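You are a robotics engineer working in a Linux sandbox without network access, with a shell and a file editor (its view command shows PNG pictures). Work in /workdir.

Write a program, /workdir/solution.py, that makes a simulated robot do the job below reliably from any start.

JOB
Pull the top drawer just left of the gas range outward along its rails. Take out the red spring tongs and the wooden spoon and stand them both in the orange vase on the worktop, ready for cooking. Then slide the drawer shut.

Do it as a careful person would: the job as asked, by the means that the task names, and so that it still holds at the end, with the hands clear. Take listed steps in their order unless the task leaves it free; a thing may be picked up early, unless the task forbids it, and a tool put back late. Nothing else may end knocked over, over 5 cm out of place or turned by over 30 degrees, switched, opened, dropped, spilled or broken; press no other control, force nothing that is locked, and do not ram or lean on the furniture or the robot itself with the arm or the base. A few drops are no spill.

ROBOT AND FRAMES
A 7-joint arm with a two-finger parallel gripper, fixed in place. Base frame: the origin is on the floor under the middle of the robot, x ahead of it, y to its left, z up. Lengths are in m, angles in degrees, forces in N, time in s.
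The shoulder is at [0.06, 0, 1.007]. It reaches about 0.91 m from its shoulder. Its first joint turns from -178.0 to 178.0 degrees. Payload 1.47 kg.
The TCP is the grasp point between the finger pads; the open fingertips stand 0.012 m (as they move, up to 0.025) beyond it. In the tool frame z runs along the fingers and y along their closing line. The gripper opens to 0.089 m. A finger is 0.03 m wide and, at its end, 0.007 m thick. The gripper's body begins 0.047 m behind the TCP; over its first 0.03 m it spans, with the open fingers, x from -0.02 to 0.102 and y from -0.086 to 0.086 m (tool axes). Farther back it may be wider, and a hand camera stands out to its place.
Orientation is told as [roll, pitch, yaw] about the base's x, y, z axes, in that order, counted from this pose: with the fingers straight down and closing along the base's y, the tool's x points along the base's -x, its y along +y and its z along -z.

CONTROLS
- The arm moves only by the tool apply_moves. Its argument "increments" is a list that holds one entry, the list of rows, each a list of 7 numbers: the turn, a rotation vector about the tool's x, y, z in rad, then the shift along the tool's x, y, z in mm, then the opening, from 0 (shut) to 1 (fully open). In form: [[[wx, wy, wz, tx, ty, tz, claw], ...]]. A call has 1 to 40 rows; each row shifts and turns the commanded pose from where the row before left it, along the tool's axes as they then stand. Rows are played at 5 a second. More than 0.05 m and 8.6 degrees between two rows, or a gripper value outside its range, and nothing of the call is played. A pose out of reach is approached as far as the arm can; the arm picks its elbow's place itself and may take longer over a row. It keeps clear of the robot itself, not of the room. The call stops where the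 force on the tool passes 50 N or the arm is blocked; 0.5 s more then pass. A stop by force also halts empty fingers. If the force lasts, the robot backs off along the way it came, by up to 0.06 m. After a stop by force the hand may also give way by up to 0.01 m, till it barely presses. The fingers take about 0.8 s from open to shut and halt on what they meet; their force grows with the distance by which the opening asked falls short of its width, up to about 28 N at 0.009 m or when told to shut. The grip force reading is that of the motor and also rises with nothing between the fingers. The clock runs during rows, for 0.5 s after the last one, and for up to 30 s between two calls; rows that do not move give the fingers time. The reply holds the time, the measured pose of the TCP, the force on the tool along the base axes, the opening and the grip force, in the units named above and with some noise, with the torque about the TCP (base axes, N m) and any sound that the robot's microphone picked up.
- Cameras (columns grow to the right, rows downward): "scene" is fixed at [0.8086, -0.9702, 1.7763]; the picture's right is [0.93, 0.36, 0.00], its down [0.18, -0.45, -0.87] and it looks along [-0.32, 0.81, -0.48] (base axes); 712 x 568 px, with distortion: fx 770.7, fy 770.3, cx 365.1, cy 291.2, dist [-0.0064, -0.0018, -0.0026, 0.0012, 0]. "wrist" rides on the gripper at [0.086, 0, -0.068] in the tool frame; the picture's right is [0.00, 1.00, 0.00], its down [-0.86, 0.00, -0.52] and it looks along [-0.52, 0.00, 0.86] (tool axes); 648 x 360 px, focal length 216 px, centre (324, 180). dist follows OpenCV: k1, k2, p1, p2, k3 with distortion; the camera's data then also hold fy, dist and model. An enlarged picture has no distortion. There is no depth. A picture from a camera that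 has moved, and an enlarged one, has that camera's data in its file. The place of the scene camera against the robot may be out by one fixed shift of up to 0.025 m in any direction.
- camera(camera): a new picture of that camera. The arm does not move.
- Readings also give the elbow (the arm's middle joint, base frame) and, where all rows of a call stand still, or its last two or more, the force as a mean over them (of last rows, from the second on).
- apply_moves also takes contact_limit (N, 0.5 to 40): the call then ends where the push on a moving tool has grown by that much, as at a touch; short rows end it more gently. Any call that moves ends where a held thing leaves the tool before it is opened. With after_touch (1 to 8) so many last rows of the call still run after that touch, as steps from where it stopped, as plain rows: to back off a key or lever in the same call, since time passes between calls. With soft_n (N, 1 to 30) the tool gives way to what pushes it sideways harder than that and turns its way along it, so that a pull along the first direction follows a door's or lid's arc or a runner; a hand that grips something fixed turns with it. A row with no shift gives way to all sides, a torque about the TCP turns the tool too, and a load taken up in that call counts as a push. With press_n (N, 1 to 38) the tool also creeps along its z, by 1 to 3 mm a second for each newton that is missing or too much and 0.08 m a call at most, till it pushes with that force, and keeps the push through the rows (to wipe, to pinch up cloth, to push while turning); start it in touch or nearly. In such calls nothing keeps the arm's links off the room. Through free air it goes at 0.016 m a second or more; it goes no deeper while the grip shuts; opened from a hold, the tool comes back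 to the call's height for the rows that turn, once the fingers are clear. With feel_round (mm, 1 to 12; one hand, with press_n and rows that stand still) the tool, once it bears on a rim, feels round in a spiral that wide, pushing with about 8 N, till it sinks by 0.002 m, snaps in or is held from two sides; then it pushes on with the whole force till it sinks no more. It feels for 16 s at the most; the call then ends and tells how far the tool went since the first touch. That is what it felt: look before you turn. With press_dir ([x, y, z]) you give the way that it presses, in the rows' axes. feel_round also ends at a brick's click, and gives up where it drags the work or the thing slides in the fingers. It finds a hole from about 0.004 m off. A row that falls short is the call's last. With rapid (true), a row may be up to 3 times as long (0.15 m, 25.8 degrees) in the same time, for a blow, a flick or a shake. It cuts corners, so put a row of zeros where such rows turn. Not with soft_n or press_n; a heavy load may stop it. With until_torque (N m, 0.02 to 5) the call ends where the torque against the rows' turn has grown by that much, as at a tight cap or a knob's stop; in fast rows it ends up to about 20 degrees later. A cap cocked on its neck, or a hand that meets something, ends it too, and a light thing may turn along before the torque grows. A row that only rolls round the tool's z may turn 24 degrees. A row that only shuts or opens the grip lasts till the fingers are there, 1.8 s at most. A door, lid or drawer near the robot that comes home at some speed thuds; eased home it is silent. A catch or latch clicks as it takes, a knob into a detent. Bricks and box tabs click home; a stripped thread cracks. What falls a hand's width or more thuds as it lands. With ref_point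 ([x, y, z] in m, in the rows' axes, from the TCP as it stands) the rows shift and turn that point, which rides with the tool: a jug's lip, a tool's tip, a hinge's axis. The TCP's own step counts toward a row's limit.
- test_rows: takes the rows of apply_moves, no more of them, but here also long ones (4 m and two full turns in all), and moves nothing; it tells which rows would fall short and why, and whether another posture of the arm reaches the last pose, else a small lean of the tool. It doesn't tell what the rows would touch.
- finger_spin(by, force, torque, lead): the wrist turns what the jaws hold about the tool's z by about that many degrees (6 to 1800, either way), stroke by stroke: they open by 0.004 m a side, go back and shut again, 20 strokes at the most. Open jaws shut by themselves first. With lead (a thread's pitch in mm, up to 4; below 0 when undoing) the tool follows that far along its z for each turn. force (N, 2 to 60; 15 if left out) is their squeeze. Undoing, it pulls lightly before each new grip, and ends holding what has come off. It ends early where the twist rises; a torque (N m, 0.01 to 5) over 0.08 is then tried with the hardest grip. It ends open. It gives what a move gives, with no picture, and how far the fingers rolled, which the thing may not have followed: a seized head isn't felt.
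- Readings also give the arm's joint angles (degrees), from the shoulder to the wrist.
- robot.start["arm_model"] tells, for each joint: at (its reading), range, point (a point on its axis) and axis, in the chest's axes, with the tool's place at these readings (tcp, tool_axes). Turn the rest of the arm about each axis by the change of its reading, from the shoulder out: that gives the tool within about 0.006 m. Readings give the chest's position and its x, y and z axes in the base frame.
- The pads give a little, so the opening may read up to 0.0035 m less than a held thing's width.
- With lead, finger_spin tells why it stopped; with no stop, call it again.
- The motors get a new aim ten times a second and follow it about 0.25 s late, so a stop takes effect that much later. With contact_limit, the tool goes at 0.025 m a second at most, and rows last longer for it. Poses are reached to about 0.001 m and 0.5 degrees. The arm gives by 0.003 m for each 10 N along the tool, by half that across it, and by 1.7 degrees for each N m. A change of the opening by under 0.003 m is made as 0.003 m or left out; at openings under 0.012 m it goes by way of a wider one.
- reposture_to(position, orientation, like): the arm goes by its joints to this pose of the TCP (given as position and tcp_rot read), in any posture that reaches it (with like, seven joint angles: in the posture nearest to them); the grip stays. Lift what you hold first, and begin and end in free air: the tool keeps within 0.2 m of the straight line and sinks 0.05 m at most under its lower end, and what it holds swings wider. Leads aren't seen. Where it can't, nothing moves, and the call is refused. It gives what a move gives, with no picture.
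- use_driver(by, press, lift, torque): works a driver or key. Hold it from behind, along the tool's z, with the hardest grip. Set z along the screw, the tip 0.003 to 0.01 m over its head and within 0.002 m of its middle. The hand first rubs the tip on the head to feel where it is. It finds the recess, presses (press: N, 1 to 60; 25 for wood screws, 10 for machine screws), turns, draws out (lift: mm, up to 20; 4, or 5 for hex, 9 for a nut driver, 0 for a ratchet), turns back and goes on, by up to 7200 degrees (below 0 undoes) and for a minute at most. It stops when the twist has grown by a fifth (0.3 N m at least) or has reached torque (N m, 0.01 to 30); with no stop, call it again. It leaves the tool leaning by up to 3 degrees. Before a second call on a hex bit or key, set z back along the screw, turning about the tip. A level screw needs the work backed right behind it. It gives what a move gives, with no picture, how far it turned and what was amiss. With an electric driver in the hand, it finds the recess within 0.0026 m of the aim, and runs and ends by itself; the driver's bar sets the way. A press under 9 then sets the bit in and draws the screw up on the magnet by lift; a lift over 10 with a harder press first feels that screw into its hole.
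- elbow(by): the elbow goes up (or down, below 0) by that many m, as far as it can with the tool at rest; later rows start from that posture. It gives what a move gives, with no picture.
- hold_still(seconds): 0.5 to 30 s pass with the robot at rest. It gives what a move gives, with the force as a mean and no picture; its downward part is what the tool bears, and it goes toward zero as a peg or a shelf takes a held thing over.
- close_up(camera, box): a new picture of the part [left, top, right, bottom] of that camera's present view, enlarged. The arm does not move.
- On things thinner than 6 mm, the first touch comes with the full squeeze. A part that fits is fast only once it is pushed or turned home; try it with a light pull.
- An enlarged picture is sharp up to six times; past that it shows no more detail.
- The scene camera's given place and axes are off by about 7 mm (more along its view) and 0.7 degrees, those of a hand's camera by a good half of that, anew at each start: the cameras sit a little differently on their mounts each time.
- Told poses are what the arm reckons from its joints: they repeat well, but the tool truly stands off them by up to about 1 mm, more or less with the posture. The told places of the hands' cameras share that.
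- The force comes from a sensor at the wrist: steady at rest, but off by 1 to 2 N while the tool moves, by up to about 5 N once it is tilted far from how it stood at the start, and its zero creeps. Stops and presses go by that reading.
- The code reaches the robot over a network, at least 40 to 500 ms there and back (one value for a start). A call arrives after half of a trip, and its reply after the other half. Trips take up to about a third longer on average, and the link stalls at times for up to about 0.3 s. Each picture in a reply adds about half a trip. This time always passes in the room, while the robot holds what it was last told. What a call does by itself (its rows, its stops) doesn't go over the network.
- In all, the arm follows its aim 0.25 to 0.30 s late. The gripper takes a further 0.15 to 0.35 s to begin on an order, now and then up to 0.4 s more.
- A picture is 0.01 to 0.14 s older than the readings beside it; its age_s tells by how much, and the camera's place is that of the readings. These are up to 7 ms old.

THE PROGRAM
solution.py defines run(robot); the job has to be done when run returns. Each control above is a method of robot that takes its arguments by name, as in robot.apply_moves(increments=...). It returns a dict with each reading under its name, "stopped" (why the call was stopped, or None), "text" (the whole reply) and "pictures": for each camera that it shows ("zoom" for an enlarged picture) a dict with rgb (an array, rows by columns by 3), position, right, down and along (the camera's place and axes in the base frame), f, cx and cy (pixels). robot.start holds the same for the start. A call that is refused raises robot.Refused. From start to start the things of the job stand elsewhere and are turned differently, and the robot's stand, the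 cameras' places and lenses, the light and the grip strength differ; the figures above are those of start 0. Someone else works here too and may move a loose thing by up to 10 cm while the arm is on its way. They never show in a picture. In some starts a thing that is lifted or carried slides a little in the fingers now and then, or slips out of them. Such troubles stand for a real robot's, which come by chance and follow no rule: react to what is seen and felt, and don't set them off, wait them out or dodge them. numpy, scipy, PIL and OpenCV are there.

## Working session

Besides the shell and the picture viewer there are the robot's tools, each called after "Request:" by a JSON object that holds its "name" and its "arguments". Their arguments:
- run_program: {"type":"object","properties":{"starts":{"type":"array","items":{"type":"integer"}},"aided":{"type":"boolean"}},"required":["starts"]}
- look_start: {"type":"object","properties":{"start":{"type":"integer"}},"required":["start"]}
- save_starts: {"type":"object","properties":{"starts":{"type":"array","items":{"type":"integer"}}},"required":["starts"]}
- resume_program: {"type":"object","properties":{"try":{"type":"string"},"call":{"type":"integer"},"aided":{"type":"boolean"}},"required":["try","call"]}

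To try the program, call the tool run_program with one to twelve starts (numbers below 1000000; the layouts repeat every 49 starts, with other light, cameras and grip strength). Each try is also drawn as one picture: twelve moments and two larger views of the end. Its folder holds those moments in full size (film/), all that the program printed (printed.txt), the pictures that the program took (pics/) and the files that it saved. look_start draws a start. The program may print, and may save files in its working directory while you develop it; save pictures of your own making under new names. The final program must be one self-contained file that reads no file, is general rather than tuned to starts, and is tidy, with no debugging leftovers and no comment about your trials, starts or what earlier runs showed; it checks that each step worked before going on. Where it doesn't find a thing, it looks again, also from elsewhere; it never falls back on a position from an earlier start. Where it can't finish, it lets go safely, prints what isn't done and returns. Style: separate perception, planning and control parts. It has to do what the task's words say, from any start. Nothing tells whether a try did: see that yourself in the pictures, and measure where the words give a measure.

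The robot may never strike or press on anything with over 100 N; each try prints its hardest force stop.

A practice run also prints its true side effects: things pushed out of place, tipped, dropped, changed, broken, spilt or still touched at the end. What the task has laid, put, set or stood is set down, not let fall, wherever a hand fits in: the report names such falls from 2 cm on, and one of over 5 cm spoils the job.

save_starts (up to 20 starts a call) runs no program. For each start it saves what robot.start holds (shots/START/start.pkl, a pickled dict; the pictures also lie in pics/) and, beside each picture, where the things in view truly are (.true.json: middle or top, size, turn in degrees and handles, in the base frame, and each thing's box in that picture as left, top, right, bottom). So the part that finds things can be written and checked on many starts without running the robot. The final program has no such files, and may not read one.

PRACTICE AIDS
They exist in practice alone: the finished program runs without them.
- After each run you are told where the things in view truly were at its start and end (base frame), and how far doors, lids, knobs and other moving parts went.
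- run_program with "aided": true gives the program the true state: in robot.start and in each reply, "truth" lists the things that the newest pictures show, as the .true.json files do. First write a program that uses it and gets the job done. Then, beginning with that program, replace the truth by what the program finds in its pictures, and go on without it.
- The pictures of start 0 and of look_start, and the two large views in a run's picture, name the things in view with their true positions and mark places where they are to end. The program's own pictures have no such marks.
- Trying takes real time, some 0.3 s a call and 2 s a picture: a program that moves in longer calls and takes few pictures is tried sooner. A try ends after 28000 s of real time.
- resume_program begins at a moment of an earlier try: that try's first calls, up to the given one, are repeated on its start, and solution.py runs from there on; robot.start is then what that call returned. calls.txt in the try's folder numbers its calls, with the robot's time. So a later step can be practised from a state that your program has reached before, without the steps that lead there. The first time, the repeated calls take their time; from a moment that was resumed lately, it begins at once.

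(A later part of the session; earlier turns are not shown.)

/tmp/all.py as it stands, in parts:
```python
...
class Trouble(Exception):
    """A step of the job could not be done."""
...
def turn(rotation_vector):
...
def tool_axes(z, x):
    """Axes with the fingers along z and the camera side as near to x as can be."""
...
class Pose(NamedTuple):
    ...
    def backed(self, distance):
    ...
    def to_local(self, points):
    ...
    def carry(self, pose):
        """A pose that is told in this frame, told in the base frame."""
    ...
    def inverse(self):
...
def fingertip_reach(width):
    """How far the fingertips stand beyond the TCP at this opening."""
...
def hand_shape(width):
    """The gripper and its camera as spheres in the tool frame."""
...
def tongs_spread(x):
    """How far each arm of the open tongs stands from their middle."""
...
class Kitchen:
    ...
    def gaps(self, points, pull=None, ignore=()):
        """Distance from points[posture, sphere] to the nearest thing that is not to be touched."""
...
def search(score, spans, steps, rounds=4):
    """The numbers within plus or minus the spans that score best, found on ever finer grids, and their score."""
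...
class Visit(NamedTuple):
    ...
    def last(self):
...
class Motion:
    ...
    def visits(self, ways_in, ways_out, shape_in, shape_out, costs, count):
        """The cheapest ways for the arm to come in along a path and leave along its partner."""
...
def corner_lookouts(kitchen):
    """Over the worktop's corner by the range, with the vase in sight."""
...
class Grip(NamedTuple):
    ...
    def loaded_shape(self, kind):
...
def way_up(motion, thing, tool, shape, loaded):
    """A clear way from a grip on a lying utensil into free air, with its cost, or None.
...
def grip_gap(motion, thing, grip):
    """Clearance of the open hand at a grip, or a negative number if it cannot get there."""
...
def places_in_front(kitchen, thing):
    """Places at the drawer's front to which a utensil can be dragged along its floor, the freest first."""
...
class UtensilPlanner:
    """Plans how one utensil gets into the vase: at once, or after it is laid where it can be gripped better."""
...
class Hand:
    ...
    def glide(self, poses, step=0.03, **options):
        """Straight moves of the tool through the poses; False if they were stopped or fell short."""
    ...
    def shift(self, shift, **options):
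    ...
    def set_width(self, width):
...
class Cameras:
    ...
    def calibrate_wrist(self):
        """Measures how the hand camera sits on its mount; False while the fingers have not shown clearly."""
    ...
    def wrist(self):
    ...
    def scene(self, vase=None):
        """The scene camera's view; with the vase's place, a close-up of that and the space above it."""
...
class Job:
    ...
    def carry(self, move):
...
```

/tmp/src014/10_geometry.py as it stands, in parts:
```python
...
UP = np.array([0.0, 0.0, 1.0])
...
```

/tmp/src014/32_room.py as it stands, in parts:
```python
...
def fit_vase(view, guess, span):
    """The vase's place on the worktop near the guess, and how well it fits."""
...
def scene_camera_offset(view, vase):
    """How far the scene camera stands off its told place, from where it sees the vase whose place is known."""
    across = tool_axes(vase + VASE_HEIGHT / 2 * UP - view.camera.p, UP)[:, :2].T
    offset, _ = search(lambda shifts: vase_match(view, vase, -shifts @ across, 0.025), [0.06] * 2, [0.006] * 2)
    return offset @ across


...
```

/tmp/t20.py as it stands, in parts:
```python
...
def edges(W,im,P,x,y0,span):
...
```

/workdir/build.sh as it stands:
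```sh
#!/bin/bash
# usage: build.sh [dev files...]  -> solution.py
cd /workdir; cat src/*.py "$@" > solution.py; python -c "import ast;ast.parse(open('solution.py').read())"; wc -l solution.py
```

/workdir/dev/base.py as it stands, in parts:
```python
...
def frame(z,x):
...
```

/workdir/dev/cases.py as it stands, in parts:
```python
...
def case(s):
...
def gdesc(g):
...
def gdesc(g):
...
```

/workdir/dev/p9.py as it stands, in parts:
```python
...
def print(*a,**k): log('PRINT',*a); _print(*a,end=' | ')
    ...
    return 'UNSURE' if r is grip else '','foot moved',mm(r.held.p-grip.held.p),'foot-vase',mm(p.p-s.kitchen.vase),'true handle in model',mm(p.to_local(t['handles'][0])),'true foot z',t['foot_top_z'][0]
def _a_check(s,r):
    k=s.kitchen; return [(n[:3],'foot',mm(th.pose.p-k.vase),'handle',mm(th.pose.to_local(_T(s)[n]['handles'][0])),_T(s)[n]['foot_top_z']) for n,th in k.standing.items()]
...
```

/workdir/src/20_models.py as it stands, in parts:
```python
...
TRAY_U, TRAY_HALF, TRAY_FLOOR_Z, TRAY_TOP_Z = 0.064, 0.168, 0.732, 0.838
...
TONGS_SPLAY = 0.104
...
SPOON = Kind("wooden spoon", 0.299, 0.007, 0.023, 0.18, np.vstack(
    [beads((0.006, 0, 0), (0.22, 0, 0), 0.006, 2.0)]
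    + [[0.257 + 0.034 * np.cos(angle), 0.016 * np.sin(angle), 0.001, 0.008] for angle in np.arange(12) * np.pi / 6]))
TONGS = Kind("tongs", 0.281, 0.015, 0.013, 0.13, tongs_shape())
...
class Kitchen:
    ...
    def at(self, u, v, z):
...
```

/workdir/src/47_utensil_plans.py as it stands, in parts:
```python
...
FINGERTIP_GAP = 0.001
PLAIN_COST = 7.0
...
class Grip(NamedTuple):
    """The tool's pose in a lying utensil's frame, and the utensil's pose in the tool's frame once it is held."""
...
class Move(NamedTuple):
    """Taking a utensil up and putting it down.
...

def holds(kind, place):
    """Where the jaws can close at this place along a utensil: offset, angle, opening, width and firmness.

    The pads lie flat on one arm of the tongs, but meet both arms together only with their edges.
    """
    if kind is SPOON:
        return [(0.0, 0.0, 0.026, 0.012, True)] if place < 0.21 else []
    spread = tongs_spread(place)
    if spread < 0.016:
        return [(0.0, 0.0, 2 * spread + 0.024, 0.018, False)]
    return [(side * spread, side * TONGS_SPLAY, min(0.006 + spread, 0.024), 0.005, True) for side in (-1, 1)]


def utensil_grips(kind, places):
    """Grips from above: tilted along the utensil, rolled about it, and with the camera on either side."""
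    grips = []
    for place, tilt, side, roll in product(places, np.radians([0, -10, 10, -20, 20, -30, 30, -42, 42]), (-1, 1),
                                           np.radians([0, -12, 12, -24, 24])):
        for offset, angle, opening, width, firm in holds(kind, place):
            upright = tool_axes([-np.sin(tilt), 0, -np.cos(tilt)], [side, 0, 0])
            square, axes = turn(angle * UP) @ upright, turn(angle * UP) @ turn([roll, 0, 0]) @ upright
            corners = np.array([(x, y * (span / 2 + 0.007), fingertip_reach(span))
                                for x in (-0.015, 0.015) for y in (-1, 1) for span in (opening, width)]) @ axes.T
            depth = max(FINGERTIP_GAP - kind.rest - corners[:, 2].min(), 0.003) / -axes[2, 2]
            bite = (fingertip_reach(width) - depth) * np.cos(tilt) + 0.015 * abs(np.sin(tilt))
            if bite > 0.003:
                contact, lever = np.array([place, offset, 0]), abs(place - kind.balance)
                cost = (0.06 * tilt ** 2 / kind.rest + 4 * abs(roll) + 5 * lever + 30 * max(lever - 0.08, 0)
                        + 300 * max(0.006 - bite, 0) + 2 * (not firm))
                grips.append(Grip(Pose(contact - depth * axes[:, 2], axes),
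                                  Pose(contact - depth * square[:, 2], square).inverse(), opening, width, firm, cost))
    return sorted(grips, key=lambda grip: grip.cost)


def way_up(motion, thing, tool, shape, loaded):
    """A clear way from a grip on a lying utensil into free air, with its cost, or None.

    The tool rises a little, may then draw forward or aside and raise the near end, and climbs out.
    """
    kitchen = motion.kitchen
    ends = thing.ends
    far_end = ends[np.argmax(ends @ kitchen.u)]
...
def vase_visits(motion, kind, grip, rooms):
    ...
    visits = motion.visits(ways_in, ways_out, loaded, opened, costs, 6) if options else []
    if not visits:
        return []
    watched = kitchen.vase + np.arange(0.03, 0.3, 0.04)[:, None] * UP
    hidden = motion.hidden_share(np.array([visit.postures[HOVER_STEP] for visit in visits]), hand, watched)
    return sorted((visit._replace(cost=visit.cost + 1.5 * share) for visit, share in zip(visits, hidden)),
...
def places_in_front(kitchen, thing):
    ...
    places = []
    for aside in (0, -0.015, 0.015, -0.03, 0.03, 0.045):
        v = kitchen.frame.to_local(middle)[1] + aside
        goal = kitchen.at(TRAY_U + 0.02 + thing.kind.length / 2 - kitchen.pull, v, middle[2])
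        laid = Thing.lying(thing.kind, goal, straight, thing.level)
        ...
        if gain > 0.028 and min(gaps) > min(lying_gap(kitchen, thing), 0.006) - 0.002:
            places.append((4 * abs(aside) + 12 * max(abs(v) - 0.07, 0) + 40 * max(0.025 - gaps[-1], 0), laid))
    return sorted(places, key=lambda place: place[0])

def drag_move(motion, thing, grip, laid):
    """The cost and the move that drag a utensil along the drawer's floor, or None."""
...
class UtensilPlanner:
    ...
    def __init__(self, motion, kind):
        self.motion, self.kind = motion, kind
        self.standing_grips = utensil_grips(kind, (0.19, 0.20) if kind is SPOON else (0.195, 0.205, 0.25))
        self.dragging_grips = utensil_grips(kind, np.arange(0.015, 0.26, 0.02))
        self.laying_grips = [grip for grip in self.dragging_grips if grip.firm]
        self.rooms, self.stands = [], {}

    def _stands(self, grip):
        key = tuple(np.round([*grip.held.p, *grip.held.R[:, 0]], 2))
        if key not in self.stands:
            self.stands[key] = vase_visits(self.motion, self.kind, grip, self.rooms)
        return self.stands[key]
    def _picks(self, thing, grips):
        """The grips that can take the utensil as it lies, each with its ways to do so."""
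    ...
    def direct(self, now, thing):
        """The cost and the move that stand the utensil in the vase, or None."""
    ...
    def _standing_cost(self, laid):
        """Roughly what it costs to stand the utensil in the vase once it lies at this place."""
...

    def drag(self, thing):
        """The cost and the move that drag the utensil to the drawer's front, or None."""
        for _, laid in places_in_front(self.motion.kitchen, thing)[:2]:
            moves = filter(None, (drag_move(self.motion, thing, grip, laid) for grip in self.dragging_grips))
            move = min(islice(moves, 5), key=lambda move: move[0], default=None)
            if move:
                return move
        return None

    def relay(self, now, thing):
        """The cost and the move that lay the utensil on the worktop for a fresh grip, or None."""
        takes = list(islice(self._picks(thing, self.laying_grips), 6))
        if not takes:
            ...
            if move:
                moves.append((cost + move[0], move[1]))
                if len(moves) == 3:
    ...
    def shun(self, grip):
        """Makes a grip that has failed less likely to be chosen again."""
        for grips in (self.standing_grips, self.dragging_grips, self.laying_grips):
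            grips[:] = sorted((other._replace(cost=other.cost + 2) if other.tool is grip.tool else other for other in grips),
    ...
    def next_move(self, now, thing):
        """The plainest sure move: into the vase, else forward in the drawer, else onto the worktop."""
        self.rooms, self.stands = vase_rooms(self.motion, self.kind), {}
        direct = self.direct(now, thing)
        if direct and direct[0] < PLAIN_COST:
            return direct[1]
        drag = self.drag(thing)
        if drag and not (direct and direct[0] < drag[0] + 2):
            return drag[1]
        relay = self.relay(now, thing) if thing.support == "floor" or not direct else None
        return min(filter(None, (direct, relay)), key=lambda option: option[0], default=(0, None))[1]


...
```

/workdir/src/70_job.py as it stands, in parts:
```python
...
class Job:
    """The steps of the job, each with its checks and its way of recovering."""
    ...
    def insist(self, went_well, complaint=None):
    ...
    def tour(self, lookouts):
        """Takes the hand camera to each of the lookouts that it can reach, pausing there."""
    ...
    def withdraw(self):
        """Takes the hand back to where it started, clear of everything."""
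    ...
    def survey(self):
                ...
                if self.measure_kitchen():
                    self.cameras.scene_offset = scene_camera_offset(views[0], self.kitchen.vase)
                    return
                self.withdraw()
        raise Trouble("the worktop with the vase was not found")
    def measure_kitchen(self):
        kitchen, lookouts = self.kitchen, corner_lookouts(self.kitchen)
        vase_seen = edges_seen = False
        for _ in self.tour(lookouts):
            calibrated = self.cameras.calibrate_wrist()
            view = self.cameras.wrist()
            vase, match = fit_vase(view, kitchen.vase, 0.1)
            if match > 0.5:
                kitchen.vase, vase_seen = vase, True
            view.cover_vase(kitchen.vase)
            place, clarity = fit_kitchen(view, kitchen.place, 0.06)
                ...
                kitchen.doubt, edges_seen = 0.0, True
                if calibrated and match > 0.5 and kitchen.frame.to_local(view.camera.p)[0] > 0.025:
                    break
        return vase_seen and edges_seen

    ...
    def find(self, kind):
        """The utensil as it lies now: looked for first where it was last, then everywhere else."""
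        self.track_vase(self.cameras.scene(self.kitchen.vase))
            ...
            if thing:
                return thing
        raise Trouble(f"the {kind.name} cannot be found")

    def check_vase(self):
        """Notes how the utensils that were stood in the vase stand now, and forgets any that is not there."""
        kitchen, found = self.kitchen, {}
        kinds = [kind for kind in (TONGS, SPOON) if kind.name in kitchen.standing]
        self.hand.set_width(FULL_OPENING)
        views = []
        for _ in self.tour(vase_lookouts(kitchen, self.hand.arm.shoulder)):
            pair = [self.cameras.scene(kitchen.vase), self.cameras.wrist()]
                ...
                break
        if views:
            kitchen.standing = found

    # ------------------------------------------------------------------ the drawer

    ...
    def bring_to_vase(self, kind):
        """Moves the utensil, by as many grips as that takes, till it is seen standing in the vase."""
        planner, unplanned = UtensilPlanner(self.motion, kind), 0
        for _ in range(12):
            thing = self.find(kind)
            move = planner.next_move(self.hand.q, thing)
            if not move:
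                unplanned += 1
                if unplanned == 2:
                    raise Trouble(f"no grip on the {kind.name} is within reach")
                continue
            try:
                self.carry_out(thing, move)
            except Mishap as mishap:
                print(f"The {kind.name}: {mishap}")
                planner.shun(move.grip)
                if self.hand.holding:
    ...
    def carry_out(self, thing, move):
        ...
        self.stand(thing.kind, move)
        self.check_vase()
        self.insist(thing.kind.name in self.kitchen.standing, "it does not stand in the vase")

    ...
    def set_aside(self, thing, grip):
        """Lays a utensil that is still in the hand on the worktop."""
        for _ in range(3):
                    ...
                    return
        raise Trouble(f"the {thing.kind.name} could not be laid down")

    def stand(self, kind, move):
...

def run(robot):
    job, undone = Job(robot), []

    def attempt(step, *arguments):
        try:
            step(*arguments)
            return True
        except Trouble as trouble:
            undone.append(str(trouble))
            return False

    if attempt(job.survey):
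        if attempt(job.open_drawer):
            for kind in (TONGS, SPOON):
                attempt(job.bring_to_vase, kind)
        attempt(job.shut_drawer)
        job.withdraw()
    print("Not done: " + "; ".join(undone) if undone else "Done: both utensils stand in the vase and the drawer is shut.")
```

```bash
cd /workdir && cat > /tmp/d1.py <<'E'
exec(open('/workdir/dev/cases.py').read())
for s in map(int,sys.argv[1:]):
    k,m,T,q,d=case(s); print('==',s,'pull %.3f'%k.pull,'angle %.0f'%np.degrees(k.angle),'shoulder in kitchen',np.round(k.frame.to_local(m.arm.shoulder),2))
    for kind in (TONGS,SPOON):
        th=T[kind.name]; P=UtensilPlanner(m,kind); print(' ',kind.name,'ends',np.round(k.frame.to_local(th.ends)[:,:2].ravel(),3))
        G=[(grip_gap(m,th,g),g) for g in P.dragging_grips]; good=[(x,g) for x,g in G if x>=.003]
        print('   grips',len(G),'clear',len(good),'best',[(round(x*1e3,1),gdesc(g)) for x,g in sorted(G,key=lambda a:-a[0])[:4]])
        n1=n2=n3=0
        for x,g in good[:40]:
            tool=th.pose.carry(g.tool); e=way_up(m,th,tool,hand_shape(g.opening),False)
            if not e: continue
            n1+=1
            v=m.visits([e[0][::-1]],[e[0]],hand_shape(g.opening),hand_shape(g.opening),[0],24); n3+=bool(v)
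            n2+=bool(way_up(m,th,tool,g.loaded_shape(kind),True))
        print('   of first 40: empty way',n1,'arm ok',n3,'loaded way',n2,'places',len(places_in_front(k,th)))
E
export OMP_NUM_THREADS=1; python3 /tmp/d1.py 13 20 37 43 44
```

```text
== 13 pull 0.150 angle 90 shoulder in kitchen [-0.34  0.29  1.01]
  tongs ends [ 0.064 -0.089  0.345 -0.089]
   grips 1866 clear 0 best [(np.float64(-7.9), 'L15 y0 t-42 c-1 r24'), (np.float64(-11.5), 'L15 y0 t-42 c-1 r12'), (np.float64(-11.5), 'L15 y0 t-42 c-1 r12'), (np.float64(-14.7), 'L15 y0 t-42 c-1 r24')]
   of first 40: empty way 0 arm ok 0 loaded way 0 places 6
  wooden spoon ends [0.056 0.02  0.354 0.02 ]
   grips 180 clear 0 best [(np.float64(-22.0), 'L35 y0 t-42 c1 r0'), (np.float64(-22.0), 'L15 y0 t-42 c1 r0'), (np.float64(-22.3), 'L55 y0 t-42 c1 r0'), (np.float64(-23.4), 'L15 y0 t-30 c-1 r0')]
   of first 40: empty way 0 arm ok 0 loaded way 0 places 6
== 20 pull 0.268 angle 45 shoulder in kitchen [-0.44  0.15  1.01]
  tongs ends [-0.124 -0.135  0.157 -0.13 ]
   grips 1866 clear 5 best [(np.float64(11.9), 'L115 y17 t-30 c-1 r24'), (np.float64(11.2), 'L135 y19 t-30 c-1 r24'), (np.float64(7.8), 'L115 y17 t-42 c-1 r24'), (np.float64(7.6), 'L115 y17 t-20 c-1 r24')]
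   of first 40: empty way 2 arm ok 2 loaded way 2 places 3
  wooden spoon ends [ 0.113 -0.01  -0.185 -0.042]
   grips 180 clear 21 best [(np.float64(30.3), 'L135 y0 t30 c1 r0'), (np.float64(22.6), 'L195 y0 t-0 c-1 r0'), (np.float64(21.0), 'L155 y0 t20 c1 r0'), (np.float64(19.3), 'L195 y0 t-10 c-1 r0')]
   of first 40: empty way 13 arm ok 12 loaded way 9 places 0
== 37 pull 0.252 angle -0 shoulder in kitchen [-0.33 -0.4   1.01]
  tongs ends [-0.075 -0.075  0.205 -0.085]
   grips 1866 clear 56 best [(np.float64(28.9), 'L75 y0 t-42 c-1 r12'), (np.float64(17.8), 'L95 y0 t-42 c-1 r12'), (np.float64(17.8), 'L55 y0 t-30 c-1 r0'), (np.float64(17.0), 'L55 y0 t-30 c-1 r12')]
   of first 40: empty way 8 arm ok 6 loaded way 7 places 6
  wooden spoon ends [-0.064  0.021  0.236  0.021]
   grips 180 clear 9 best [(np.float64(20.8), 'L55 y0 t-30 c-1 r0'), (np.float64(17.3), 'L35 y0 t-20 c-1 r0'), (np.float64(12.2), 'L35 y0 t-42 c1 r0'), (np.float64(10.7), 'L15 y0 t-10 c-1 r0')]
   of first 40: empty way 5 arm ok 4 loaded way 5 places 6
== 43 pull 0.300 angle 45 shoulder in kitchen [-0.49 -0.3   1.01]
  tongs ends [-0.076 -0.088  0.204 -0.117]
   grips 1866 clear 61 best [(np.float64(35.5), 'L15 y0 t-20 c-1 r24'), (np.float64(33.7), 'L35 y0 t-30 c-1 r24'), (np.float64(30.4), 'L15 y0 t-42 c1 r24'), (np.float64(29.8), 'L55 y0 t-42 c-1 r24')]
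   of first 40: empty way 22 arm ok 22 loaded way 21 places 5
  wooden spoon ends [-0.093  0.021  0.206  0.021]
   grips 180 clear 28 best [(np.float64(45.6), 'L55 y0 t-30 c-1 r0'), (np.float64(36.3), 'L35 y0 t-20 c-1 r0'), (np.float64(34.4), 'L15 y0 t-30 c1 r0'), (np.float64(29.7), 'L35 y0 t-42 c1 r0')]
   of first 40: empty way 18 arm ok 15 loaded way 16 places 6
== 44 pull 0.200 angle 90 shoulder in kitchen [-0.39  0.24  1.01]
  tongs ends [ 0.193 -0.162 -0.08  -0.099]
   grips 1866 clear 7 best [(np.float64(12.0), 'L255 y-31 t-0 c-1 r12'), (np.float64(8.2), 'L255 y-31 t-0 c-1 r0'), (np.float64(5.7), 'L255 y-31 t10 c-1 r0'), (np.float64(5.6), 'L255 y-31 t10 c-1 r24')]
   of first 40: empty way 0 arm ok 0 loaded way 0 places 4
  wooden spoon ends [-0.091  0.007  0.207  0.013]
   grips 180 clear 3 best [(np.float64(15.1), 'L15 y0 t10 c1 r0'), (np.float64(12.0), 'L35 y0 t-0 c1 r0'), (np.float64(4.8), 'L55 y0 t-10 c1 r0'), (np.float64(2.3), 'L55 y0 t-0 c1 r0')]
   of first 40: empty way 0 arm ok 0 loaded way 0 places 0
```

```bash
cd /workdir && python3 - <<'E'
def sub(f,a,b):
    s=open(f).read(); assert s.count(a)==1,(f,a,s.count(a)); open(f,'w').write(s.replace(a,b))
P='src/47_utensil_plans.py'
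sub(P,'''    for aside in (0, -0.015, 0.015, -0.03, 0.03, 0.045):
        v = kitchen.frame.to_local(middle)[1] + aside
        goal = kitchen.at(TRAY_U + 0.02 + thing.kind.length / 2 - kitchen.pull, v, middle[2])''','''    for short, aside in product((0, 0.03, 0.06, 0.09), (0, -0.015, 0.015, -0.03, 0.03, 0.045)):
        v = kitchen.frame.to_local(middle)[1] + aside
        goal = kitchen.at(TRAY_U + 0.02 + short + thing.kind.length / 2 - kitchen.pull, v, middle[2])''')
sub(P,'''            places.append((4 * abs(aside) + 12 * max(abs(v) - 0.07, 0) + 40 * max(0.025 - gaps[-1], 0), laid))''',
'''            places.append((20 * short + 4 * abs(aside) + 12 * max(abs(v) - 0.07, 0)
                           + 40 * max(0.02 - gaps[-1], 0), laid))''')
sub(P,'''        for _, laid in places_in_front(self.motion.kitchen, thing)[:2]:
            moves = filter(None, (drag_move(self.motion, thing, grip, laid) for grip in self.dragging_grips))''',
'''        places = places_in_front(self.motion.kitchen, thing)
        grips = [grip for grip in self.dragging_grips if places and grip_gap(self.motion, thing, grip) > 0.003]
        for _, laid in places:
            moves = filter(None, (drag_move(self.motion, thing, grip, laid) for grip in grips))''')
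E
export OMP_NUM_THREADS=1; (python3 dev/plan_all.py 20 37 26 > /tmp/pa1.txt 2>&1 &  python3 dev/plan_all.py 43 14 34 > /tmp/pa2.txt 2>&1; wait); cat /tmp/pa1.txt /tmp/pa2.txt; grep -n "carry_out\|TAG\|plan" runs/013_start20/calls.log | head -20;  head -c 900 runs/013_start20/printed.txt
```

```text
20 t 8s: drag L115 y17 t-30 c-1 r24 4.7/4.7, drag L155 y21 t-30 c-1 r12 2.4/2.4, lay L135 y19 t-20 c-1 r0 2.3/-0.0, stand L205 y-26 t-0 c-1 r0 -0.0/0.6, hid0.0 | w 10s: lay L195 y0 t-0 c1 r0 2.2/-0.0, stand L200 y0 t10 c1 r0 -0.0/0.8, hid0.0
37 t 3s: NONE | w 5s: lay L35 y0 t-20 c-1 r0 2.0/-0.0, stand L200 y0 t-0 c-1 r0 -0.0/0.0, hid0.0
26 t 10s: lay L115 y17 t-30 c-1 r24 3.6/0.1, stand L205 y-26 t-0 c-1 r0 -0.0/0.5, hid0.0 | w 11s: lay L15 y0 t-20 c-1 r0 5.8/-0.0, stand L200 y0 t-10 c1 r0 -0.0/3.0, hid0.0
43 t 10s: drag L35 y0 t-10 c-1 r0 4.5/4.5, drag L55 y0 t-0 c1 r0 3.2/3.2, lay L115 y17 t-0 c-1 r0 1.4/-0.0, stand L205 y26 t-0 c-1 r0 -0.0/0.0, hid0.0 | w 17s: drag L15 y0 t-0 c1 r0 4.2/4.2, drag L75 y0 t-0 c1 r0 1.8/1.8, lay L115 y0 t-0 c-1 r0 1.3/-0.0, stand L200 y0 t-0 c-1 r0 -0.0/0.7, hid0.0
14 t 7s: stand L205 y26 t30 c1 r0 3.3/1.2, hid0.0 | w 9s: lay L75 y0 t-20 c-1 r0 3.6/-0.0, stand L200 y0 t-0 c1 r0 -0.0/1.0, hid0.0
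34 t 7s: drag L135 y19 t-10 c-1 r24 1.9/1.9, lay L135 y19 t-0 c-1 r0 1.9/0.0, stand L195 y25 t-0 c-1 r0 -0.0/0.7, hid0.0 | w 14s: drag L35 y0 t-0 c1 r0 3.6/3.6, drag L135 y0 t-10 c-1 r0 0.6/0.6, lay L115 y0 t-0 c-1 r0 1.5/-0.0, stand L200 y0 t-0 c-1 r0 -0.0/0.8, hid0.0
5:TAG pregrip wrist
12:TAG top
22:TAG aim wrist
24:TAG aim wrist
37:TAG after wrist
41:TAG aim wrist
43:TAG aim wrist
52:TAG hover wrist
53:TAG hover zoom
58:TAG stood wrist
59:TAG stood zoom
60:TAG after wrist
65:TAG aim wrist
67:TAG aim wrist
78:TAG after wrist
82:TAG aim wrist
84:TAG aim wrist
93:TAG hover wrist
94:TAG hover zoom
105:TAG stood wrist

t lay L95 y14 t-20 c-1 r24 dz0.1 w4.0 slip [0 0] [0 0] 
t stand L195 y25 t-0 c-1 r0 dz-1.1 w4.0 slip [0 0] [0 0] short -1 foot 0.928 
w lay L195 y0 t-0 c1 r0 dz-0.3 w10.8 slip [ 0 -1] [0 0] 
w stand L200 y0 t-0 c1 r0 dz-0.8 w11.6 slip [0 0] [ 1 -2] short 190 short 216 short 222 short 224 foot 1.161 
```

```bash
cd /workdir && grep -H "^w lay\|^w drag\|^t lay\|^t drag" runs/013_*/printed.txt | cut -c10-110; grep -h "> carry_out" runs/014_*/calls.log | grep -v stand | cut -c1-90
```

```text
start2/printed.txt:t drag L135 y18 t-0 c-1 r0 dz0.1 w4.0 
start20/printed.txt:t lay L95 y14 t-20 c-1 r24 dz0.1 w4.0 slip [0 0] [0 0] 
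start20/printed.txt:w lay L195 y0 t-0 c1 r0 dz-0.3 w10.8 slip [ 0 -1] [0 0] 
start25/printed.txt:t drag L135 y18 t-20 c-1 r12 dz-0.5 w4.1 
start25/printed.txt:t lay L135 y18 t-10 c-1 r0 dz-0.3 w4.1 slip [-2  8] [-2  6] 
start25/printed.txt:w drag L135 y0 t-10 c-1 r0 dz0.5 w11.6 
start25/printed.txt:w lay L95 y0 t-10 c1 r0 dz-0.0 w12.5 The wooden spoon: stopped in row 4: the held
start25/printed.txt:w lay L95 y0 t-10 c1 r0 dz-0.6 w12.5 slip [0 1] [0 0] 
start26/printed.txt:t lay L95 y14 t-30 c-1 r12 dz-1.7 w4.1 slip [2 5] [1 2] 
start26/printed.txt:w lay L15 y0 t-20 c-1 r0 dz-1.5 w12.4 slip [26 45] [15 25] 
start34/printed.txt:t drag L135 y18 t-10 c-1 r24 dz-2.1 w3.8 
start34/printed.txt:t lay L115 y16 t-0 c-1 r0 dz0.1 w3.8 slip [-1  0] [ 0 -1] 
start34/printed.txt:w lay L75 y0 t-30 c-1 r0 dz-0.6 w12.3 slip [1 1] [0 1] 
start41/printed.txt:w drag L55 y0 t-0 c1 r0 dz-0.3 w12.5 
start41/printed.txt:w lay L135 y0 t-20 c-1 r0 dz1.3 w11.6 slip [-1  1] [-2 -1] 
start43/printed.txt:w lay L15 y0 t-0 c-1 r0 dz-0.4 w13.0 slip [-1  0] [-1  0] 
start6/printed.txt:t drag L135 y18 t-10 c-1 r0 dz-0.3 w3.9 
start6/printed.txt:w drag L115 y0 t-0 c-1 r0 dz-0.3 w12.1 
> carry_out ('wooden spoon', 'drag L135 t-10 c-1 r0', 'cost 0.8 0.8')
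> carry_out ('wooden spoon', 'lay L175 t-0 c1 r0', 'cost 1.2 -0.0')
> carry_out ('tongs', 'drag L95 t-0 c1 r0', 'cost 0.9 0.9')
> carry_out ('tongs', 'drag L95 t-0 c1 r0', 'cost 1.2 1.2')
> carry_out ('tongs', 'drag L135 t-20 c-1 r0', 'cost 1.2 1.2')
> carry_out ('wooden spoon', 'drag L155 t-0 c-1 r0', 'cost 0.1 0.1')
> carry_out ('tongs', 'drag L115 t-0 c-1 r0', 'cost 0.1 0.1')
> carry_out ('wooden spoon', 'drag L135 t-10 c-1 r0', 'cost 0.7 0.7')
> carry_out ('wooden spoon', 'drag L155 t-10 c-1 r0', 'cost 0.4 0.4')
> carry_out ('wooden spoon', 'drag L115 t-0 c-1 r0', 'cost 0.4 0.4')
> carry_out ('wooden spoon', 'drag L115 t-0 c-1 r0', 'cost 0.5 0.5')
> carry_out ('wooden spoon', 'drag L115 t-0 c-1 r0', 'cost 0.3 0.3')
> carry_out ('wooden spoon', 'drag L135 t-10 c-1 r0', 'cost 0.6 0.6')
> carry_out ('wooden spoon', 'lay L175 t-0 c-1 r0', 'cost 0.4 -0.0')
> carry_out ('tongs', 'drag L135 t-0 c-1 r0', 'cost 0.7 0.7')
> carry_out ('wooden spoon', 'drag L175 t-10 c-1 r0', 'cost 0.4 0.4')
```

```bash
cd /workdir && cat > /tmp/d2.py <<'E'
exec(open('/workdir/dev/cases.py').read())
s=37; k,m,T,q,d=case(s); th=T['tongs']; P=UtensilPlanner(m,TONGS)
grips=[g for g in P.dragging_grips if grip_gap(m,th,g)>.003]
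for g in grips:
    tool=th.pose.carry(g.tool); e=way_up(m,th,tool,hand_shape(g.opening),False)
    if not e: continue
    v=m.visits([e[0][::-1]],[e[0]],hand_shape(g.opening),hand_shape(g.opening),[0],24)
    print(gdesc(g),'gap %.0f'%(1e3*grip_gap(m,th,g)),'arm',len(v),'at places',[int(1e3*grip_gap(m,l,g)) for c,l in places_in_front(k,th)])
print([np.round(k.frame.to_local(l.ends)[0,:2],3).tolist() for c,l in places_in_front(k,th)])
E
export OMP_NUM_THREADS=1; python3 /tmp/d2.py
```

```text
L35 y0 t-20 c-1 r0 gap 8 arm 14 at places [-17, -17, -17, -17, -17, -17, -19, -19, -19, -19, -19, -19, -24, -24, -24, -24, -24]
L75 y0 t-30 c-1 r12 gap 4 arm 12 at places [-18, -18, -18, -18, -18, -18, -25, -25, -25, -25, -25, -25, 4, 0, -14, 4, -16]
L35 y-0 t-20 c-1 r12 gap 7 arm 11 at places [-18, -18, -18, -18, -18, -18, -18, -18, -18, -18, -18, -18, -25, -25, -25, -25, -25]
L15 y0 t-30 c1 r0 gap 8 arm 16 at places [-43, -43, -43, -43, -43, -43, -32, -32, -32, -32, -32, -32, -24, -24, -24, -24, -24]
L35 y0 t-42 c1 r0 gap 8 arm 0 at places [-41, -41, -41, -41, -41, -41, -48, -48, -48, -48, -48, -48, -21, -21, -21, -21, -21]
L95 y0 t-42 c-1 r12 gap 18 arm 11 at places [-29, -29, -29, -29, -29, -29, -13, -13, -13, -13, -13, -13, 16, 16, 8, 16, -6]
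L95 y0 t-42 c-1 r12 gap 3 arm 10 at places [-29, -29, -29, -29, -29, -29, -13, -13, -13, -15, -13, -15, 14, 0, -15, 16, -15]
L55 y0 t-42 c-1 r12 gap 9 arm 0 at places [-40, -40, -40, -40, -40, -40, -33, -33, -33, -33, -33, -33, -23, -23, -23, -23, -23]
L55 y0 t-42 c-1 r12 gap 8 arm 0 at places [-40, -40, -40, -40, -40, -40, -33, -33, -33, -33, -33, -33, -23, -23, -23, -23, -23]
L55 y0 t-42 c1 r12 gap 7 arm 0 at places [-40, -40, -40, -40, -40, -40, -33, -33, -33, -33, -33, -33, -5, -5, -5, -5, -5]
L55 y0 t-42 c1 r12 gap 8 arm 0 at places [-40, -40, -40, -40, -40, -40, -33, -33, -33, -33, -33, -33, -5, -5, -11, -5, -15]
L15 y0 t-30 c1 r12 gap 6 arm 11 at places [-40, -40, -40, -40, -40, -40, -32, -32, -32, -32, -32, -32, -26, -26, -26, -26, -26]
L15 y0 t-30 c1 r12 gap 5 arm 10 at places [-40, -40, -40, -40, -40, -40, -32, -32, -32, -32, -32, -32, -26, -26, -26, -26, -26]
L75 y0 t-30 c-1 r24 gap 14 arm 15 at places [-17, -17, -17, -17, -17, -17, -26, -26, -26, -26, -26, -26, 0, 0, 0, 0, 0]
L35 y0 t-42 c1 r12 gap 6 arm 0 at places [-37, -37, -37, -37, -37, -37, -48, -48, -48, -48, -48, -48, -25, -25, -25, -25, -25]
L35 y-0 t-42 c1 r12 gap 4 arm 0 at places [-37, -37, -37, -37, -37, -37, -48, -48, -48, -48, -48, -48, -25, -25, -25, -25, -25]
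L15 y0 t-30 c1 r24 gap 4 arm 0 at places [-37, -37, -37, -37, -37, -37, -38, -38, -38, -38, -38, -38, -27, -27, -27, -27, -27]
L55 y0 t-42 c1 r24 gap 11 arm 0 at places [-40, -40, -40, -40, -40, -40, -38, -38, -38, -38, -38, -38, -12, -12, -12, -12, -12]
[[-0.168, -0.065], [-0.168, -0.08], [-0.168, -0.05], [-0.168, -0.095], [-0.168, -0.035], [-0.168, -0.11], [-0.138, -0.065], [-0.138, -0.08], [-0.138, -0.05], [-0.138, -0.095], [-0.138, -0.035], [-0.138, -0.11], [-0.108, -0.065], [-0.108, -0.08], [-0.108, -0.095], [-0.108, -0.05], [-0.108, -0.11]]
```

```bash
cd /workdir && python3 - <<'E'
def sub(f,a,b):
    s=open(f).read(); assert s.count(a)==1,(f,a,s.count(a)); open(f,'w').write(s.replace(a,b))
P='src/47_utensil_plans.py'
s=open(P).read()
a=s.index('def holds(kind, place):'); b=s.index('def way_up(')
s=s[:a]+'''def holds(kind, place):
    """Where the jaws can close at this place along a utensil: offset, angle, opening, width, firmness and cost.

    The pads lie flat on one arm of the tongs, but meet both arms together only with their edges.
    """
    if kind is SPOON:
        return [(0.0, 0.0, 0.026, 0.012, True, 0.0)] if place < 0.21 else []
    spread = tongs_spread(place)
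    both = [(0.0, 0.0, 2 * spread + 0.024, 0.018, False, 2.0)]
    single = [(side * spread, side * TONGS_SPLAY, min(0.006 + spread, 0.024), 0.005, True, 1200 * max(0.016 - spread, 0))
              for side in (-1, 1)]
    return both * (spread < 0.016) + single * (spread > 0.014)


def utensil_grips(kind, places, tilts=(0, 10, 20, 30, 42), rolls=(0, 12, 24)):
    """Grips from above: tilted along the utensil, rolled about it, and with the camera on either side."""
    tilts, rolls = (np.radians(np.union1d(angles, np.negative(angles))) for angles in (tilts, rolls))
    grips = []
    for place, tilt, side, roll in product(map(float, places), tilts, (-1, 1), rolls):
        upright = tool_axes([-np.sin(tilt), 0, -np.cos(tilt)], [side, 0, 0])
        for offset, angle, opening, width, firm, cost in holds(kind, place):
            square, axes = turn(angle * UP) @ upright, turn(angle * UP) @ turn([roll, 0, 0]) @ upright
            corners = np.array([(x, y * (span / 2 + 0.007), fingertip_reach(span))
                                for x in (-0.015, 0.015) for y in (-1, 1) for span in (opening, width)]) @ axes.T
            depth = max(FINGERTIP_GAP - kind.rest - corners[:, 2].min(), 0.003) / -axes[2, 2]
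            bite = (fingertip_reach(width) - depth) * np.cos(tilt) + 0.015 * abs(np.sin(tilt))
            if bite > 0.003:
                contact, lever = np.array([place, offset, 0]), abs(place - kind.balance)
                cost += (0.06 * tilt ** 2 / kind.rest + 4 * abs(roll) + 5 * lever + 30 * max(lever - 0.08, 0)
                         + 300 * max(0.006 - bite, 0))
                grips.append(Grip(Pose(contact - depth * axes[:, 2], axes),
                                  Pose(contact - depth * square[:, 2], square).inverse(), opening, width, firm, cost))
    return sorted(grips, key=lambda grip: grip.cost)


'''+s[b:]
open(P,'w').write(s)
sub(P,'''        self.standing_grips = utensil_grips(kind, (0.19, 0.20) if kind is SPOON else (0.195, 0.205, 0.25))
        self.dragging_grips = utensil_grips(kind, np.arange(0.015, 0.26, 0.02))
        self.laying_grips = [grip for grip in self.dragging_grips if grip.firm]
        self.rooms, self.stands = [], {}
''','''        self.standing_grips = utensil_grips(kind, (0.19, 0.20) if kind is SPOON else (0.195, 0.205, 0.25))
        self.moving_grips = utensil_grips(kind, np.arange(0.015, 0.26, 0.02))
        self.rooms, self.stands = [], {}

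    def widen(self):
        """Adds the grips that lie between the usual ones."""
        more = utensil_grips(self.kind, np.arange(0.015, 0.26, 0.01), (5, 15, 25, 36, 48), (0, 7, 18, 30))
        self.moving_grips = sorted(self.moving_grips + more, key=lambda grip: grip.cost)
''')
sub(P,'for grip in self.dragging_grips if places','for grip in self.moving_grips if places')
sub(P,'takes = list(islice(self._picks(thing, self.laying_grips), 6))','takes = list(islice(self._picks(thing, [grip for grip in self.moving_grips if grip.firm]), 6))')
sub(P,'for grips in (self.standing_grips, self.dragging_grips, self.laying_grips):','for grips in (self.standing_grips, self.moving_grips):')
E
sed -i 's/            if not mv: msg.append(.NONE.); break/            if not mv: P.widen(); msg.append("(wide)"); mv=P.next_move(q,th)\n            if not mv: msg.append("NONE"); break/' dev/plan_all.py; sed -i 's/dragging_grips/moving_grips/' /tmp/d1.py /tmp/d2.py
export OMP_NUM_THREADS=1; (python3 dev/plan_all.py 37 > /tmp/pa1.txt 2>&1 &  python3 dev/plan_all.py 44 20 > /tmp/pa2.txt 2>&1; wait); cat /tmp/pa1.txt /tmp/pa2.txt
```

```text
37 t 9s: lay L95 y15 t-42 c-1 r24 3.5/0.7, stand L205 y26 t-0 c1 r0 -0.0/0.4, hid0.0 | w 9s: lay L35 y0 t-20 c-1 r0 2.0/-0.0, stand L200 y0 t-0 c-1 r0 -0.0/1.4, hid0.0
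44 t 7s: (wide), NONE | w 1s: (wide), NONE
20 t 10s: drag L115 y17 t-30 c-1 r24 4.7/4.7, drag L155 y21 t-30 c-1 r12 2.4/2.4, lay L135 y19 t-20 c-1 r0 2.3/-0.0, stand L205 y-26 t-0 c-1 r0 -0.0/0.6, hid0.0 | w 12s: lay L195 y0 t-0 c1 r0 2.2/-0.0, stand L200 y0 t10 c1 r0 -0.0/0.8, hid0.0
```

```bash
cd /workdir && python3 - <<'E'
def sub(f,a,b):
    s=open(f).read(); assert s.count(a)==1,(f,a,s.count(a)); open(f,'w').write(s.replace(a,b))
P='src/47_utensil_plans.py'; J='src/70_job.py'; R='src/32_room.py'
sub(P,'''        """The cost and the move that drag the utensil to the drawer's front, or None."""''','''        """The move that drags the utensil toward the drawer's front, with its cost and that of the rest, or None."""''')
sub(P,'''            if move:
                return move
        return None

    def relay(self, now, thing):
        """The cost and the move that lay the utensil on the worktop for a fresh grip, or None."""''','''            if move:
                return move[0] + min(self._standing_cost(laid) + 2, PLAIN_COST + 1), move[1]
        return None

    def relay(self, now, thing):
        """The move that lays the utensil on the worktop, with its cost and that of the rest, or None."""''')
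sub(P,'moves.append((cost + move[0], move[1]))','moves.append((move[0] + cost + 2, move[1]))')
sub(P,'''        direct = self.direct(now, thing)
        if direct and direct[0] < PLAIN_COST:
            return direct[1]
        drag = self.drag(thing)
        if drag and not (direct and direct[0] < drag[0] + 2):
            return drag[1]
        relay = self.relay(now, thing) if thing.support == "floor" or not direct else None
        return min(filter(None, (direct, relay)), key=lambda option: option[0], default=(0, None))[1]
''','''        cost, move = self.direct(now, thing) or (np.inf, None)
        if thing.support == "floor" or not move:
            for plan in (self.drag, self.relay):
                if cost > PLAIN_COST:
                    cost, move = min((cost, move), plan(now, thing) or (cost, move), key=lambda option: option[0])
        return move
''')
sub(P,'def drag(self, thing):','def drag(self, now, thing):')
sub(P,'moves = filter(None, (drag_move(self.motion, thing, grip, laid) for grip in grips))','moves = filter(None, (drag_move(self.motion, now, thing, grip, laid) for grip in grips))')
sub(P,'def drag_move(motion, thing, grip, laid):','def drag_move(motion, now, thing, grip, laid):')
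sub(P,'''    if not visits:
        return None
    return visits[0].cost, Move(grip, visits[0]._replace(way_out=drag), None, visits[0]._replace(way_out=going[0]), laid)''','''    if not visits:
        return None
    visit = min(visits, key=lambda visit: visit.cost + 0.1 * np.linalg.norm(visit.first - now))
    return visit.cost, Move(grip, visit._replace(way_out=drag), None, visit._replace(way_out=going[0]), laid)''')

sub(R,'''    """How far the scene camera stands off its told place, from where it sees the vase whose place is known."""''','''    """How far the scene camera stands off its told place, from where it sees the vase, and how well that fits."""''')
sub(R,'''    offset, _ = search(''','''    offset, match = search(''')
sub(R,'return offset @ across','return offset @ across, match')
sub(J,'''                    self.cameras.scene_offset = scene_camera_offset(views[0], self.kitchen.vase)
                    return
''','''                    offset, match = scene_camera_offset(self.cameras.scene(), self.kitchen.vase)
                    if match < 0.6:
                        offset, match = scene_camera_offset(views[0], self.kitchen.vase)
                    self.cameras.scene_offset = offset
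                    return
''')
sub(J,'''        kitchen, lookouts = self.kitchen, corner_lookouts(self.kitchen)
        vase_seen = edges_seen = False
        for _ in self.tour(lookouts):
            calibrated = self.cameras.calibrate_wrist()
            view = self.cameras.wrist()
            vase, match = fit_vase(view, kitchen.vase, 0.1)
            if match > 0.5:
                kitchen.vase, vase_seen = vase, True
''','''        kitchen, vases, edges_seen = self.kitchen, [], False
        for _ in self.tour(corner_lookouts(kitchen)):
            calibrated = self.cameras.calibrate_wrist()
            view = self.cameras.wrist()
            vase, match = fit_vase(view, kitchen.vase, 0.1)
            if match > 0.5:
                vases = [other for other in vases if np.linalg.norm(other - vase) < 0.012] + [vase]
                kitchen.vase = np.mean(vases, 0)
''')
sub(J,'''                if calibrated and match > 0.5 and kitchen.frame.to_local(view.camera.p)[0] > 0.025:
                    break
        return vase_seen and edges_seen''','''                if calibrated and len(vases) > 1 and kitchen.frame.to_local(view.camera.p)[0] > 0.025:
                    break
        return bool(vases) and edges_seen''')
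sub(J,'''        """The utensil as it lies now: looked for first where it was last, then everywhere else."""''','''        """The utensil as it lies now, or None if it stands in the vase; looked for first where it was last."""''')
sub(J,'''                return thing
        raise Trouble(f"the {kind.name} cannot be found")

    def check_vase(self):
        """Notes how the utensils that were stood in the vase stand now, and forgets any that is not there."""
        kitchen, found = self.kitchen, {}
        kinds = [kind for kind in (TONGS, SPOON) if kind.name in kitchen.standing]
''','''                return thing
        if not self.check_vase(kind):
            raise Trouble(f"the {kind.name} cannot be found")
        return None

    def check_vase(self, wanted):
        """Notes how the utensils stand in the vase, and forgets any that is not there; True if the wanted one is."""
        kitchen, found = self.kitchen, {}
        kinds = [kind for kind in (TONGS, SPOON) if kind.name in kitchen.standing or kind is wanted]
''')
sub(J,'''        if views:
            kitchen.standing = found
''','''        if views:
            kitchen.standing = found
        return wanted.name in kitchen.standing
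''')
sub(J,'''        planner, unplanned = UtensilPlanner(self.motion, kind), 0
        for _ in range(12):
            thing = self.find(kind)
            move = planner.next_move(self.hand.q, thing)
            if not move:
                unplanned += 1
                if unplanned == 2:
                    raise Trouble(f"no grip on the {kind.name} is within reach")
                continue
''','''        planner, unplanned = UtensilPlanner(self.motion, kind), 0
        for _ in range(12):
            thing = self.find(kind)
            if not thing:
                return
            move = planner.next_move(self.hand.q, thing)
            if not move:
                unplanned += 1
                if unplanned == 3:
                    raise Trouble(f"no grip on the {kind.name} is within reach")
                if unplanned == 1:
                    planner.widen()
                continue
''')
sub(J,'''        self.check_vase()
        self.insist(thing.kind.name in self.kitchen.standing, "it does not stand in the vase")''','''        self.insist(self.check_vase(thing.kind), "it does not stand in the vase")''')
sub(J,'''        raise Trouble(f"the {thing.kind.name} could not be laid down")
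''','''        self.hand.shift(-0.5 * UP, contact_limit=4)
        self.hand.set_width(grip.opening)
        self.hand.glide([self.hand.pose.backed(0.08)], contact_limit=8)
''')
sub(J,'''        """Lays a utensil that is still in the hand on the worktop."""''','''        """Lays a utensil that is still in the hand on the worktop or, failing that, on whatever is under it."""''')
s=open(J).read(); a=s.index('def run(robot):')
s=s[:a]+'''def run(robot):
    job, undone = Job(robot), {}

    def attempt(what, step, *arguments):
        try:
            step(*arguments)
            undone.pop(what, None)
        except Trouble as trouble:
            undone[what] = f"{what} ({trouble})"
        return what not in undone

    if attempt("the whole job", job.survey):
        if attempt("opening the drawer and standing the utensils in the vase", job.open_drawer):
            for kind in 2 * (TONGS, SPOON):
                if kind.name not in job.kitchen.standing:
                    attempt(f"standing the {kind.name} in the vase", job.bring_to_vase, kind)
        attempt("shutting the drawer", job.shut_drawer)
        job.withdraw()
    print("Not done: " + "; ".join(undone.values()) if undone
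          else "Done: the tongs and the spoon stand in the vase, and the drawer is shut.")
'''
open(J,'w').write(s)
E
sed -i 's/^def _a_check(s,r):/def _a_check(s,r,*a):/' dev/p9.py
export OMP_NUM_THREADS=1; (python3 dev/plan_all.py 0 1 2 3 4 5 6 7 8 10 11 12 14 15 16 > /tmp/pa1.txt 2>&1 &  python3 dev/plan_all.py 17 18 19 20 21 22 23 24 25 26 27 28 34 41 43 45 > /tmp/pa2.txt 2>&1; wait); cat /tmp/pa1.txt /tmp/pa2.txt | sed 's/ y-\?[0-9]* / /g; s/hid0.0//g'
```

```text
0 t 2s: stand L205 t10 c-1 r0 0.8/0.6,  | w 5s: stand L200 t-10 c-1 r0 0.9/1.7, 
1 t 3s: stand L205 t-0 c-1 r0 0.9/0.0,  | w 8s: stand L200 t-0 c-1 r0 0.5/1.3, 
2 t 4s: stand L195 t-10 c-1 r24 0.8/0.8,  | w 5s: stand L200 t-0 c-1 r0 0.4/0.9, 
3 t 2s: stand L205 t-0 c1 r0 0.5/0.6,  | w 5s: stand L200 t-0 c-1 r0 0.4/0.6, 
4 t 3s: stand L205 t-10 c-1 r0 1.2/0.5,  | w 13s: lay L135 t-0 c-1 r0 1.2/-0.0, stand L190 t-0 c-1 r0 -0.0/1.0, 
5 t 3s: stand L205 t-0 c-1 r0 0.7/0.3,  | w 6s: stand L200 t-0 c-1 r0 0.5/0.9, 
6 t 5s: drag L115 t-0 c-1 r0 0.1/0.1, stand L205 t-0 c-1 r0 0.0/0.3,  | w 8s: drag L115 t-0 c-1 r0 0.4/0.4, stand L200 t-10 c1 r0 0.4/0.7, 
7 t 3s: stand L205 t-0 c-1 r12 1.0/0.2,  | w 6s: stand L200 t-0 c-1 r0 0.8/1.3, 
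8 t 3s: stand L205 t-10 c1 r0 0.7/0.1,  | w 7s: drag L115 t-0 c-1 r0 0.8/0.8, stand L200 t-0 c-1 r0 0.4/1.5, 
10 t 4s: drag L135 t-20 c-1 r0 1.2/1.2, stand L205 t-0 c-1 r0 0.0/0.0,  | w 4s: stand L200 t-10 c-1 r0 0.7/2.9, 
11 t 2s: stand L205 t10 c-1 r0 1.0/0.0,  | w 4s: stand L200 t-10 c-1 r0 0.6/1.6, 
12 t 4s: drag L115 t-0 c-1 r0 0.1/0.1, stand L205 t-0 c-1 r0 0.0/0.8,  | w 6s: stand L200 t10 c1 r0 0.7/0.6, 
14 t 8s: stand L205 t30 c1 r0 3.3/1.2,  | w 10s: lay L75 t-20 c-1 r0 3.6/-0.0, stand L200 t-0 c1 r0 -0.0/1.0, 
15 t 2s: stand L195 t-0 c1 r0 0.5/0.8,  | w 8s: drag L135 t-10 c-1 r0 0.6/0.6, stand L200 t-0 c-1 r0 0.4/1.4, 
16 t 3s: stand L195 t-0 c1 r0 0.7/0.4,  | w 10s: drag L135 t-0 c-1 r0 0.3/0.3, stand L200 t10 c-1 r0 0.7/0.4, 
17 t 3s: stand L195 t10 c1 r24 1.3/0.7,  | w 4s: stand L200 t10 c1 r0 1.4/1.3, 
18 t 3s: stand L205 t20 c1 r12 1.7/0.0,  | w 12s: lay L95 t-10 c-1 r0 2.4/0.6, stand L200 t-0 c1 r0 -0.0/1.5, 
19 t 2s: stand L195 t-10 c-1 r0 0.4/0.8,  | w 8s: drag L115 t-0 c-1 r0 0.3/0.3, stand L200 t-0 c-1 r0 0.4/0.6, 
20 t 12s: drag L115 t-30 c-1 r24 4.7/4.7, lay L115 t-20 c-1 r0 1.7/-0.0, stand L205 t-0 c-1 r0 -0.0/0.6,  | w 6s: stand L200 t-0 c1 r0 3.4/1.6, 
21 t 3s: stand L195 t-10 c-1 r24 1.4/0.4,  | w 8s: drag L115 t-0 c-1 r0 0.6/0.6, stand L190 t-0 c-1 r0 1.7/1.0, hid0.1
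22 t 2s: stand L205 t-0 c1 r0 0.2/0.7,  | w 9s: drag L115 t-0 c-1 r0 0.3/0.3, stand L200 t-0 c-1 r0 0.4/1.4, 
23 t 2s: stand L195 t-0 c-1 r0 -0.0/0.9,  | w 10s: drag L135 t-10 c-1 r0 0.6/0.6, stand L200 t-0 c-1 r0 0.5/2.3, hid0.3
24 t 14s: stand L250 t10 c1 r0 1.4/0.7,  | w 11s: lay L115 t-10 c-1 r0 0.9/-0.0, stand L200 t-0 c-1 r0 -0.0/1.4, 
25 t 18s: drag L155 t-20 c-1 r12 1.9/1.9, lay L135 t-10 c-1 r0 1.7/0.1, stand L195 t-20 c1 r0 0.0/0.8,  | w 18s: drag L135 t-10 c-1 r0 0.7/0.7, lay L95 t-10 c1 r0 1.8/-0.0, stand L200 t-20 c1 r0 0.0/4.5, hid0.1
26 t 11s: lay L95 t-30 c-1 r12 2.9/-0.0, stand L205 t-0 c-1 r0 -0.0/0.5,  | w 12s: lay L15 t-20 c-1 r0 5.0/-0.0, stand L200 t-0 c-1 r0 -0.0/1.3, 
27 t 5s: drag L135 t-0 c-1 r0 0.4/0.4, stand L205 t-0 c-1 r0 0.0/0.5,  | w 6s: stand L200 t-0 c-1 r0 0.8/1.4, 
28 t 3s: stand L195 t-10 c-1 r0 0.3/0.7,  | w 10s: drag L155 t-0 c-1 r0 0.2/0.2, stand L200 t-0 c-1 r0 0.7/0.6, 
34 t 14s: drag L135 t-10 c-1 r24 1.9/1.9, lay L155 t-10 c-1 r0 2.5/-0.0, stand L205 t-0 c-1 r0 -0.0/0.6,  | w 11s: lay L55 t-20 c-1 r0 1.8/-0.0, stand L200 t-0 c-1 r0 0.0/0.9, 
41 t 7s: stand L205 t-0 c1 r0 4.7/0.7,  | w 9s: lay L135 t-30 c-1 r0 3.5/-0.0, stand L200 t-0 c-1 r0 -0.0/1.6, 
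43 t 12s: drag L35 t-10 c-1 r0 4.5/4.5, lay L115 t-30 c-1 r0 2.1/-0.0, stand L195 t-0 c-1 r0 0.0/0.3,  | w 15s: lay L15 t-0 c-1 r0 1.6/0.4, stand L200 t-0 c-1 r0 -0.0/1.4, 
45 t 3s: drag L135 t-20 c-1 r0 1.7/1.7, stand L195 t-10 c1 r0 0.0/0.8,  | w 6s: stand L190 t-0 c-1 r0 0.7/1.4, 
```

```bash
cd /workdir && grep -n "def next_move" -A 12 src/47_utensil_plans.py && ./build.sh dev/spy.py dev/p9.py && cp solution.py /tmp/sol015.py && rm -rf /tmp/src015 && cp -r src /tmp/src015 && python3 -m pyflakes solution.py 2>&1 | head
```

```text
387:    def next_move(self, now, thing):
388-        """The plainest sure move: into the vase, else forward in the drawer, else onto the worktop."""
389-        self.rooms, self.stands = vase_rooms(self.motion, self.kind), {}
390-        cost, move = self.direct(now, thing) or (np.inf, None)
391-        if thing.support == "floor" or not move:
392-            for plan in (self.drag, self.relay):
393-                if cost > PLAIN_COST:
394-                    cost, move = min((cost, move), plan(now, thing) or (cost, move), key=lambda option: option[0])
395-        return move
396-
397-
398-def stand_held(motion, now, kind, grip):
399-    """The move that stands a utensil in the vase which is in the hand already, or None."""
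2453 solution.py
python3.13: No module named pyflakes
```

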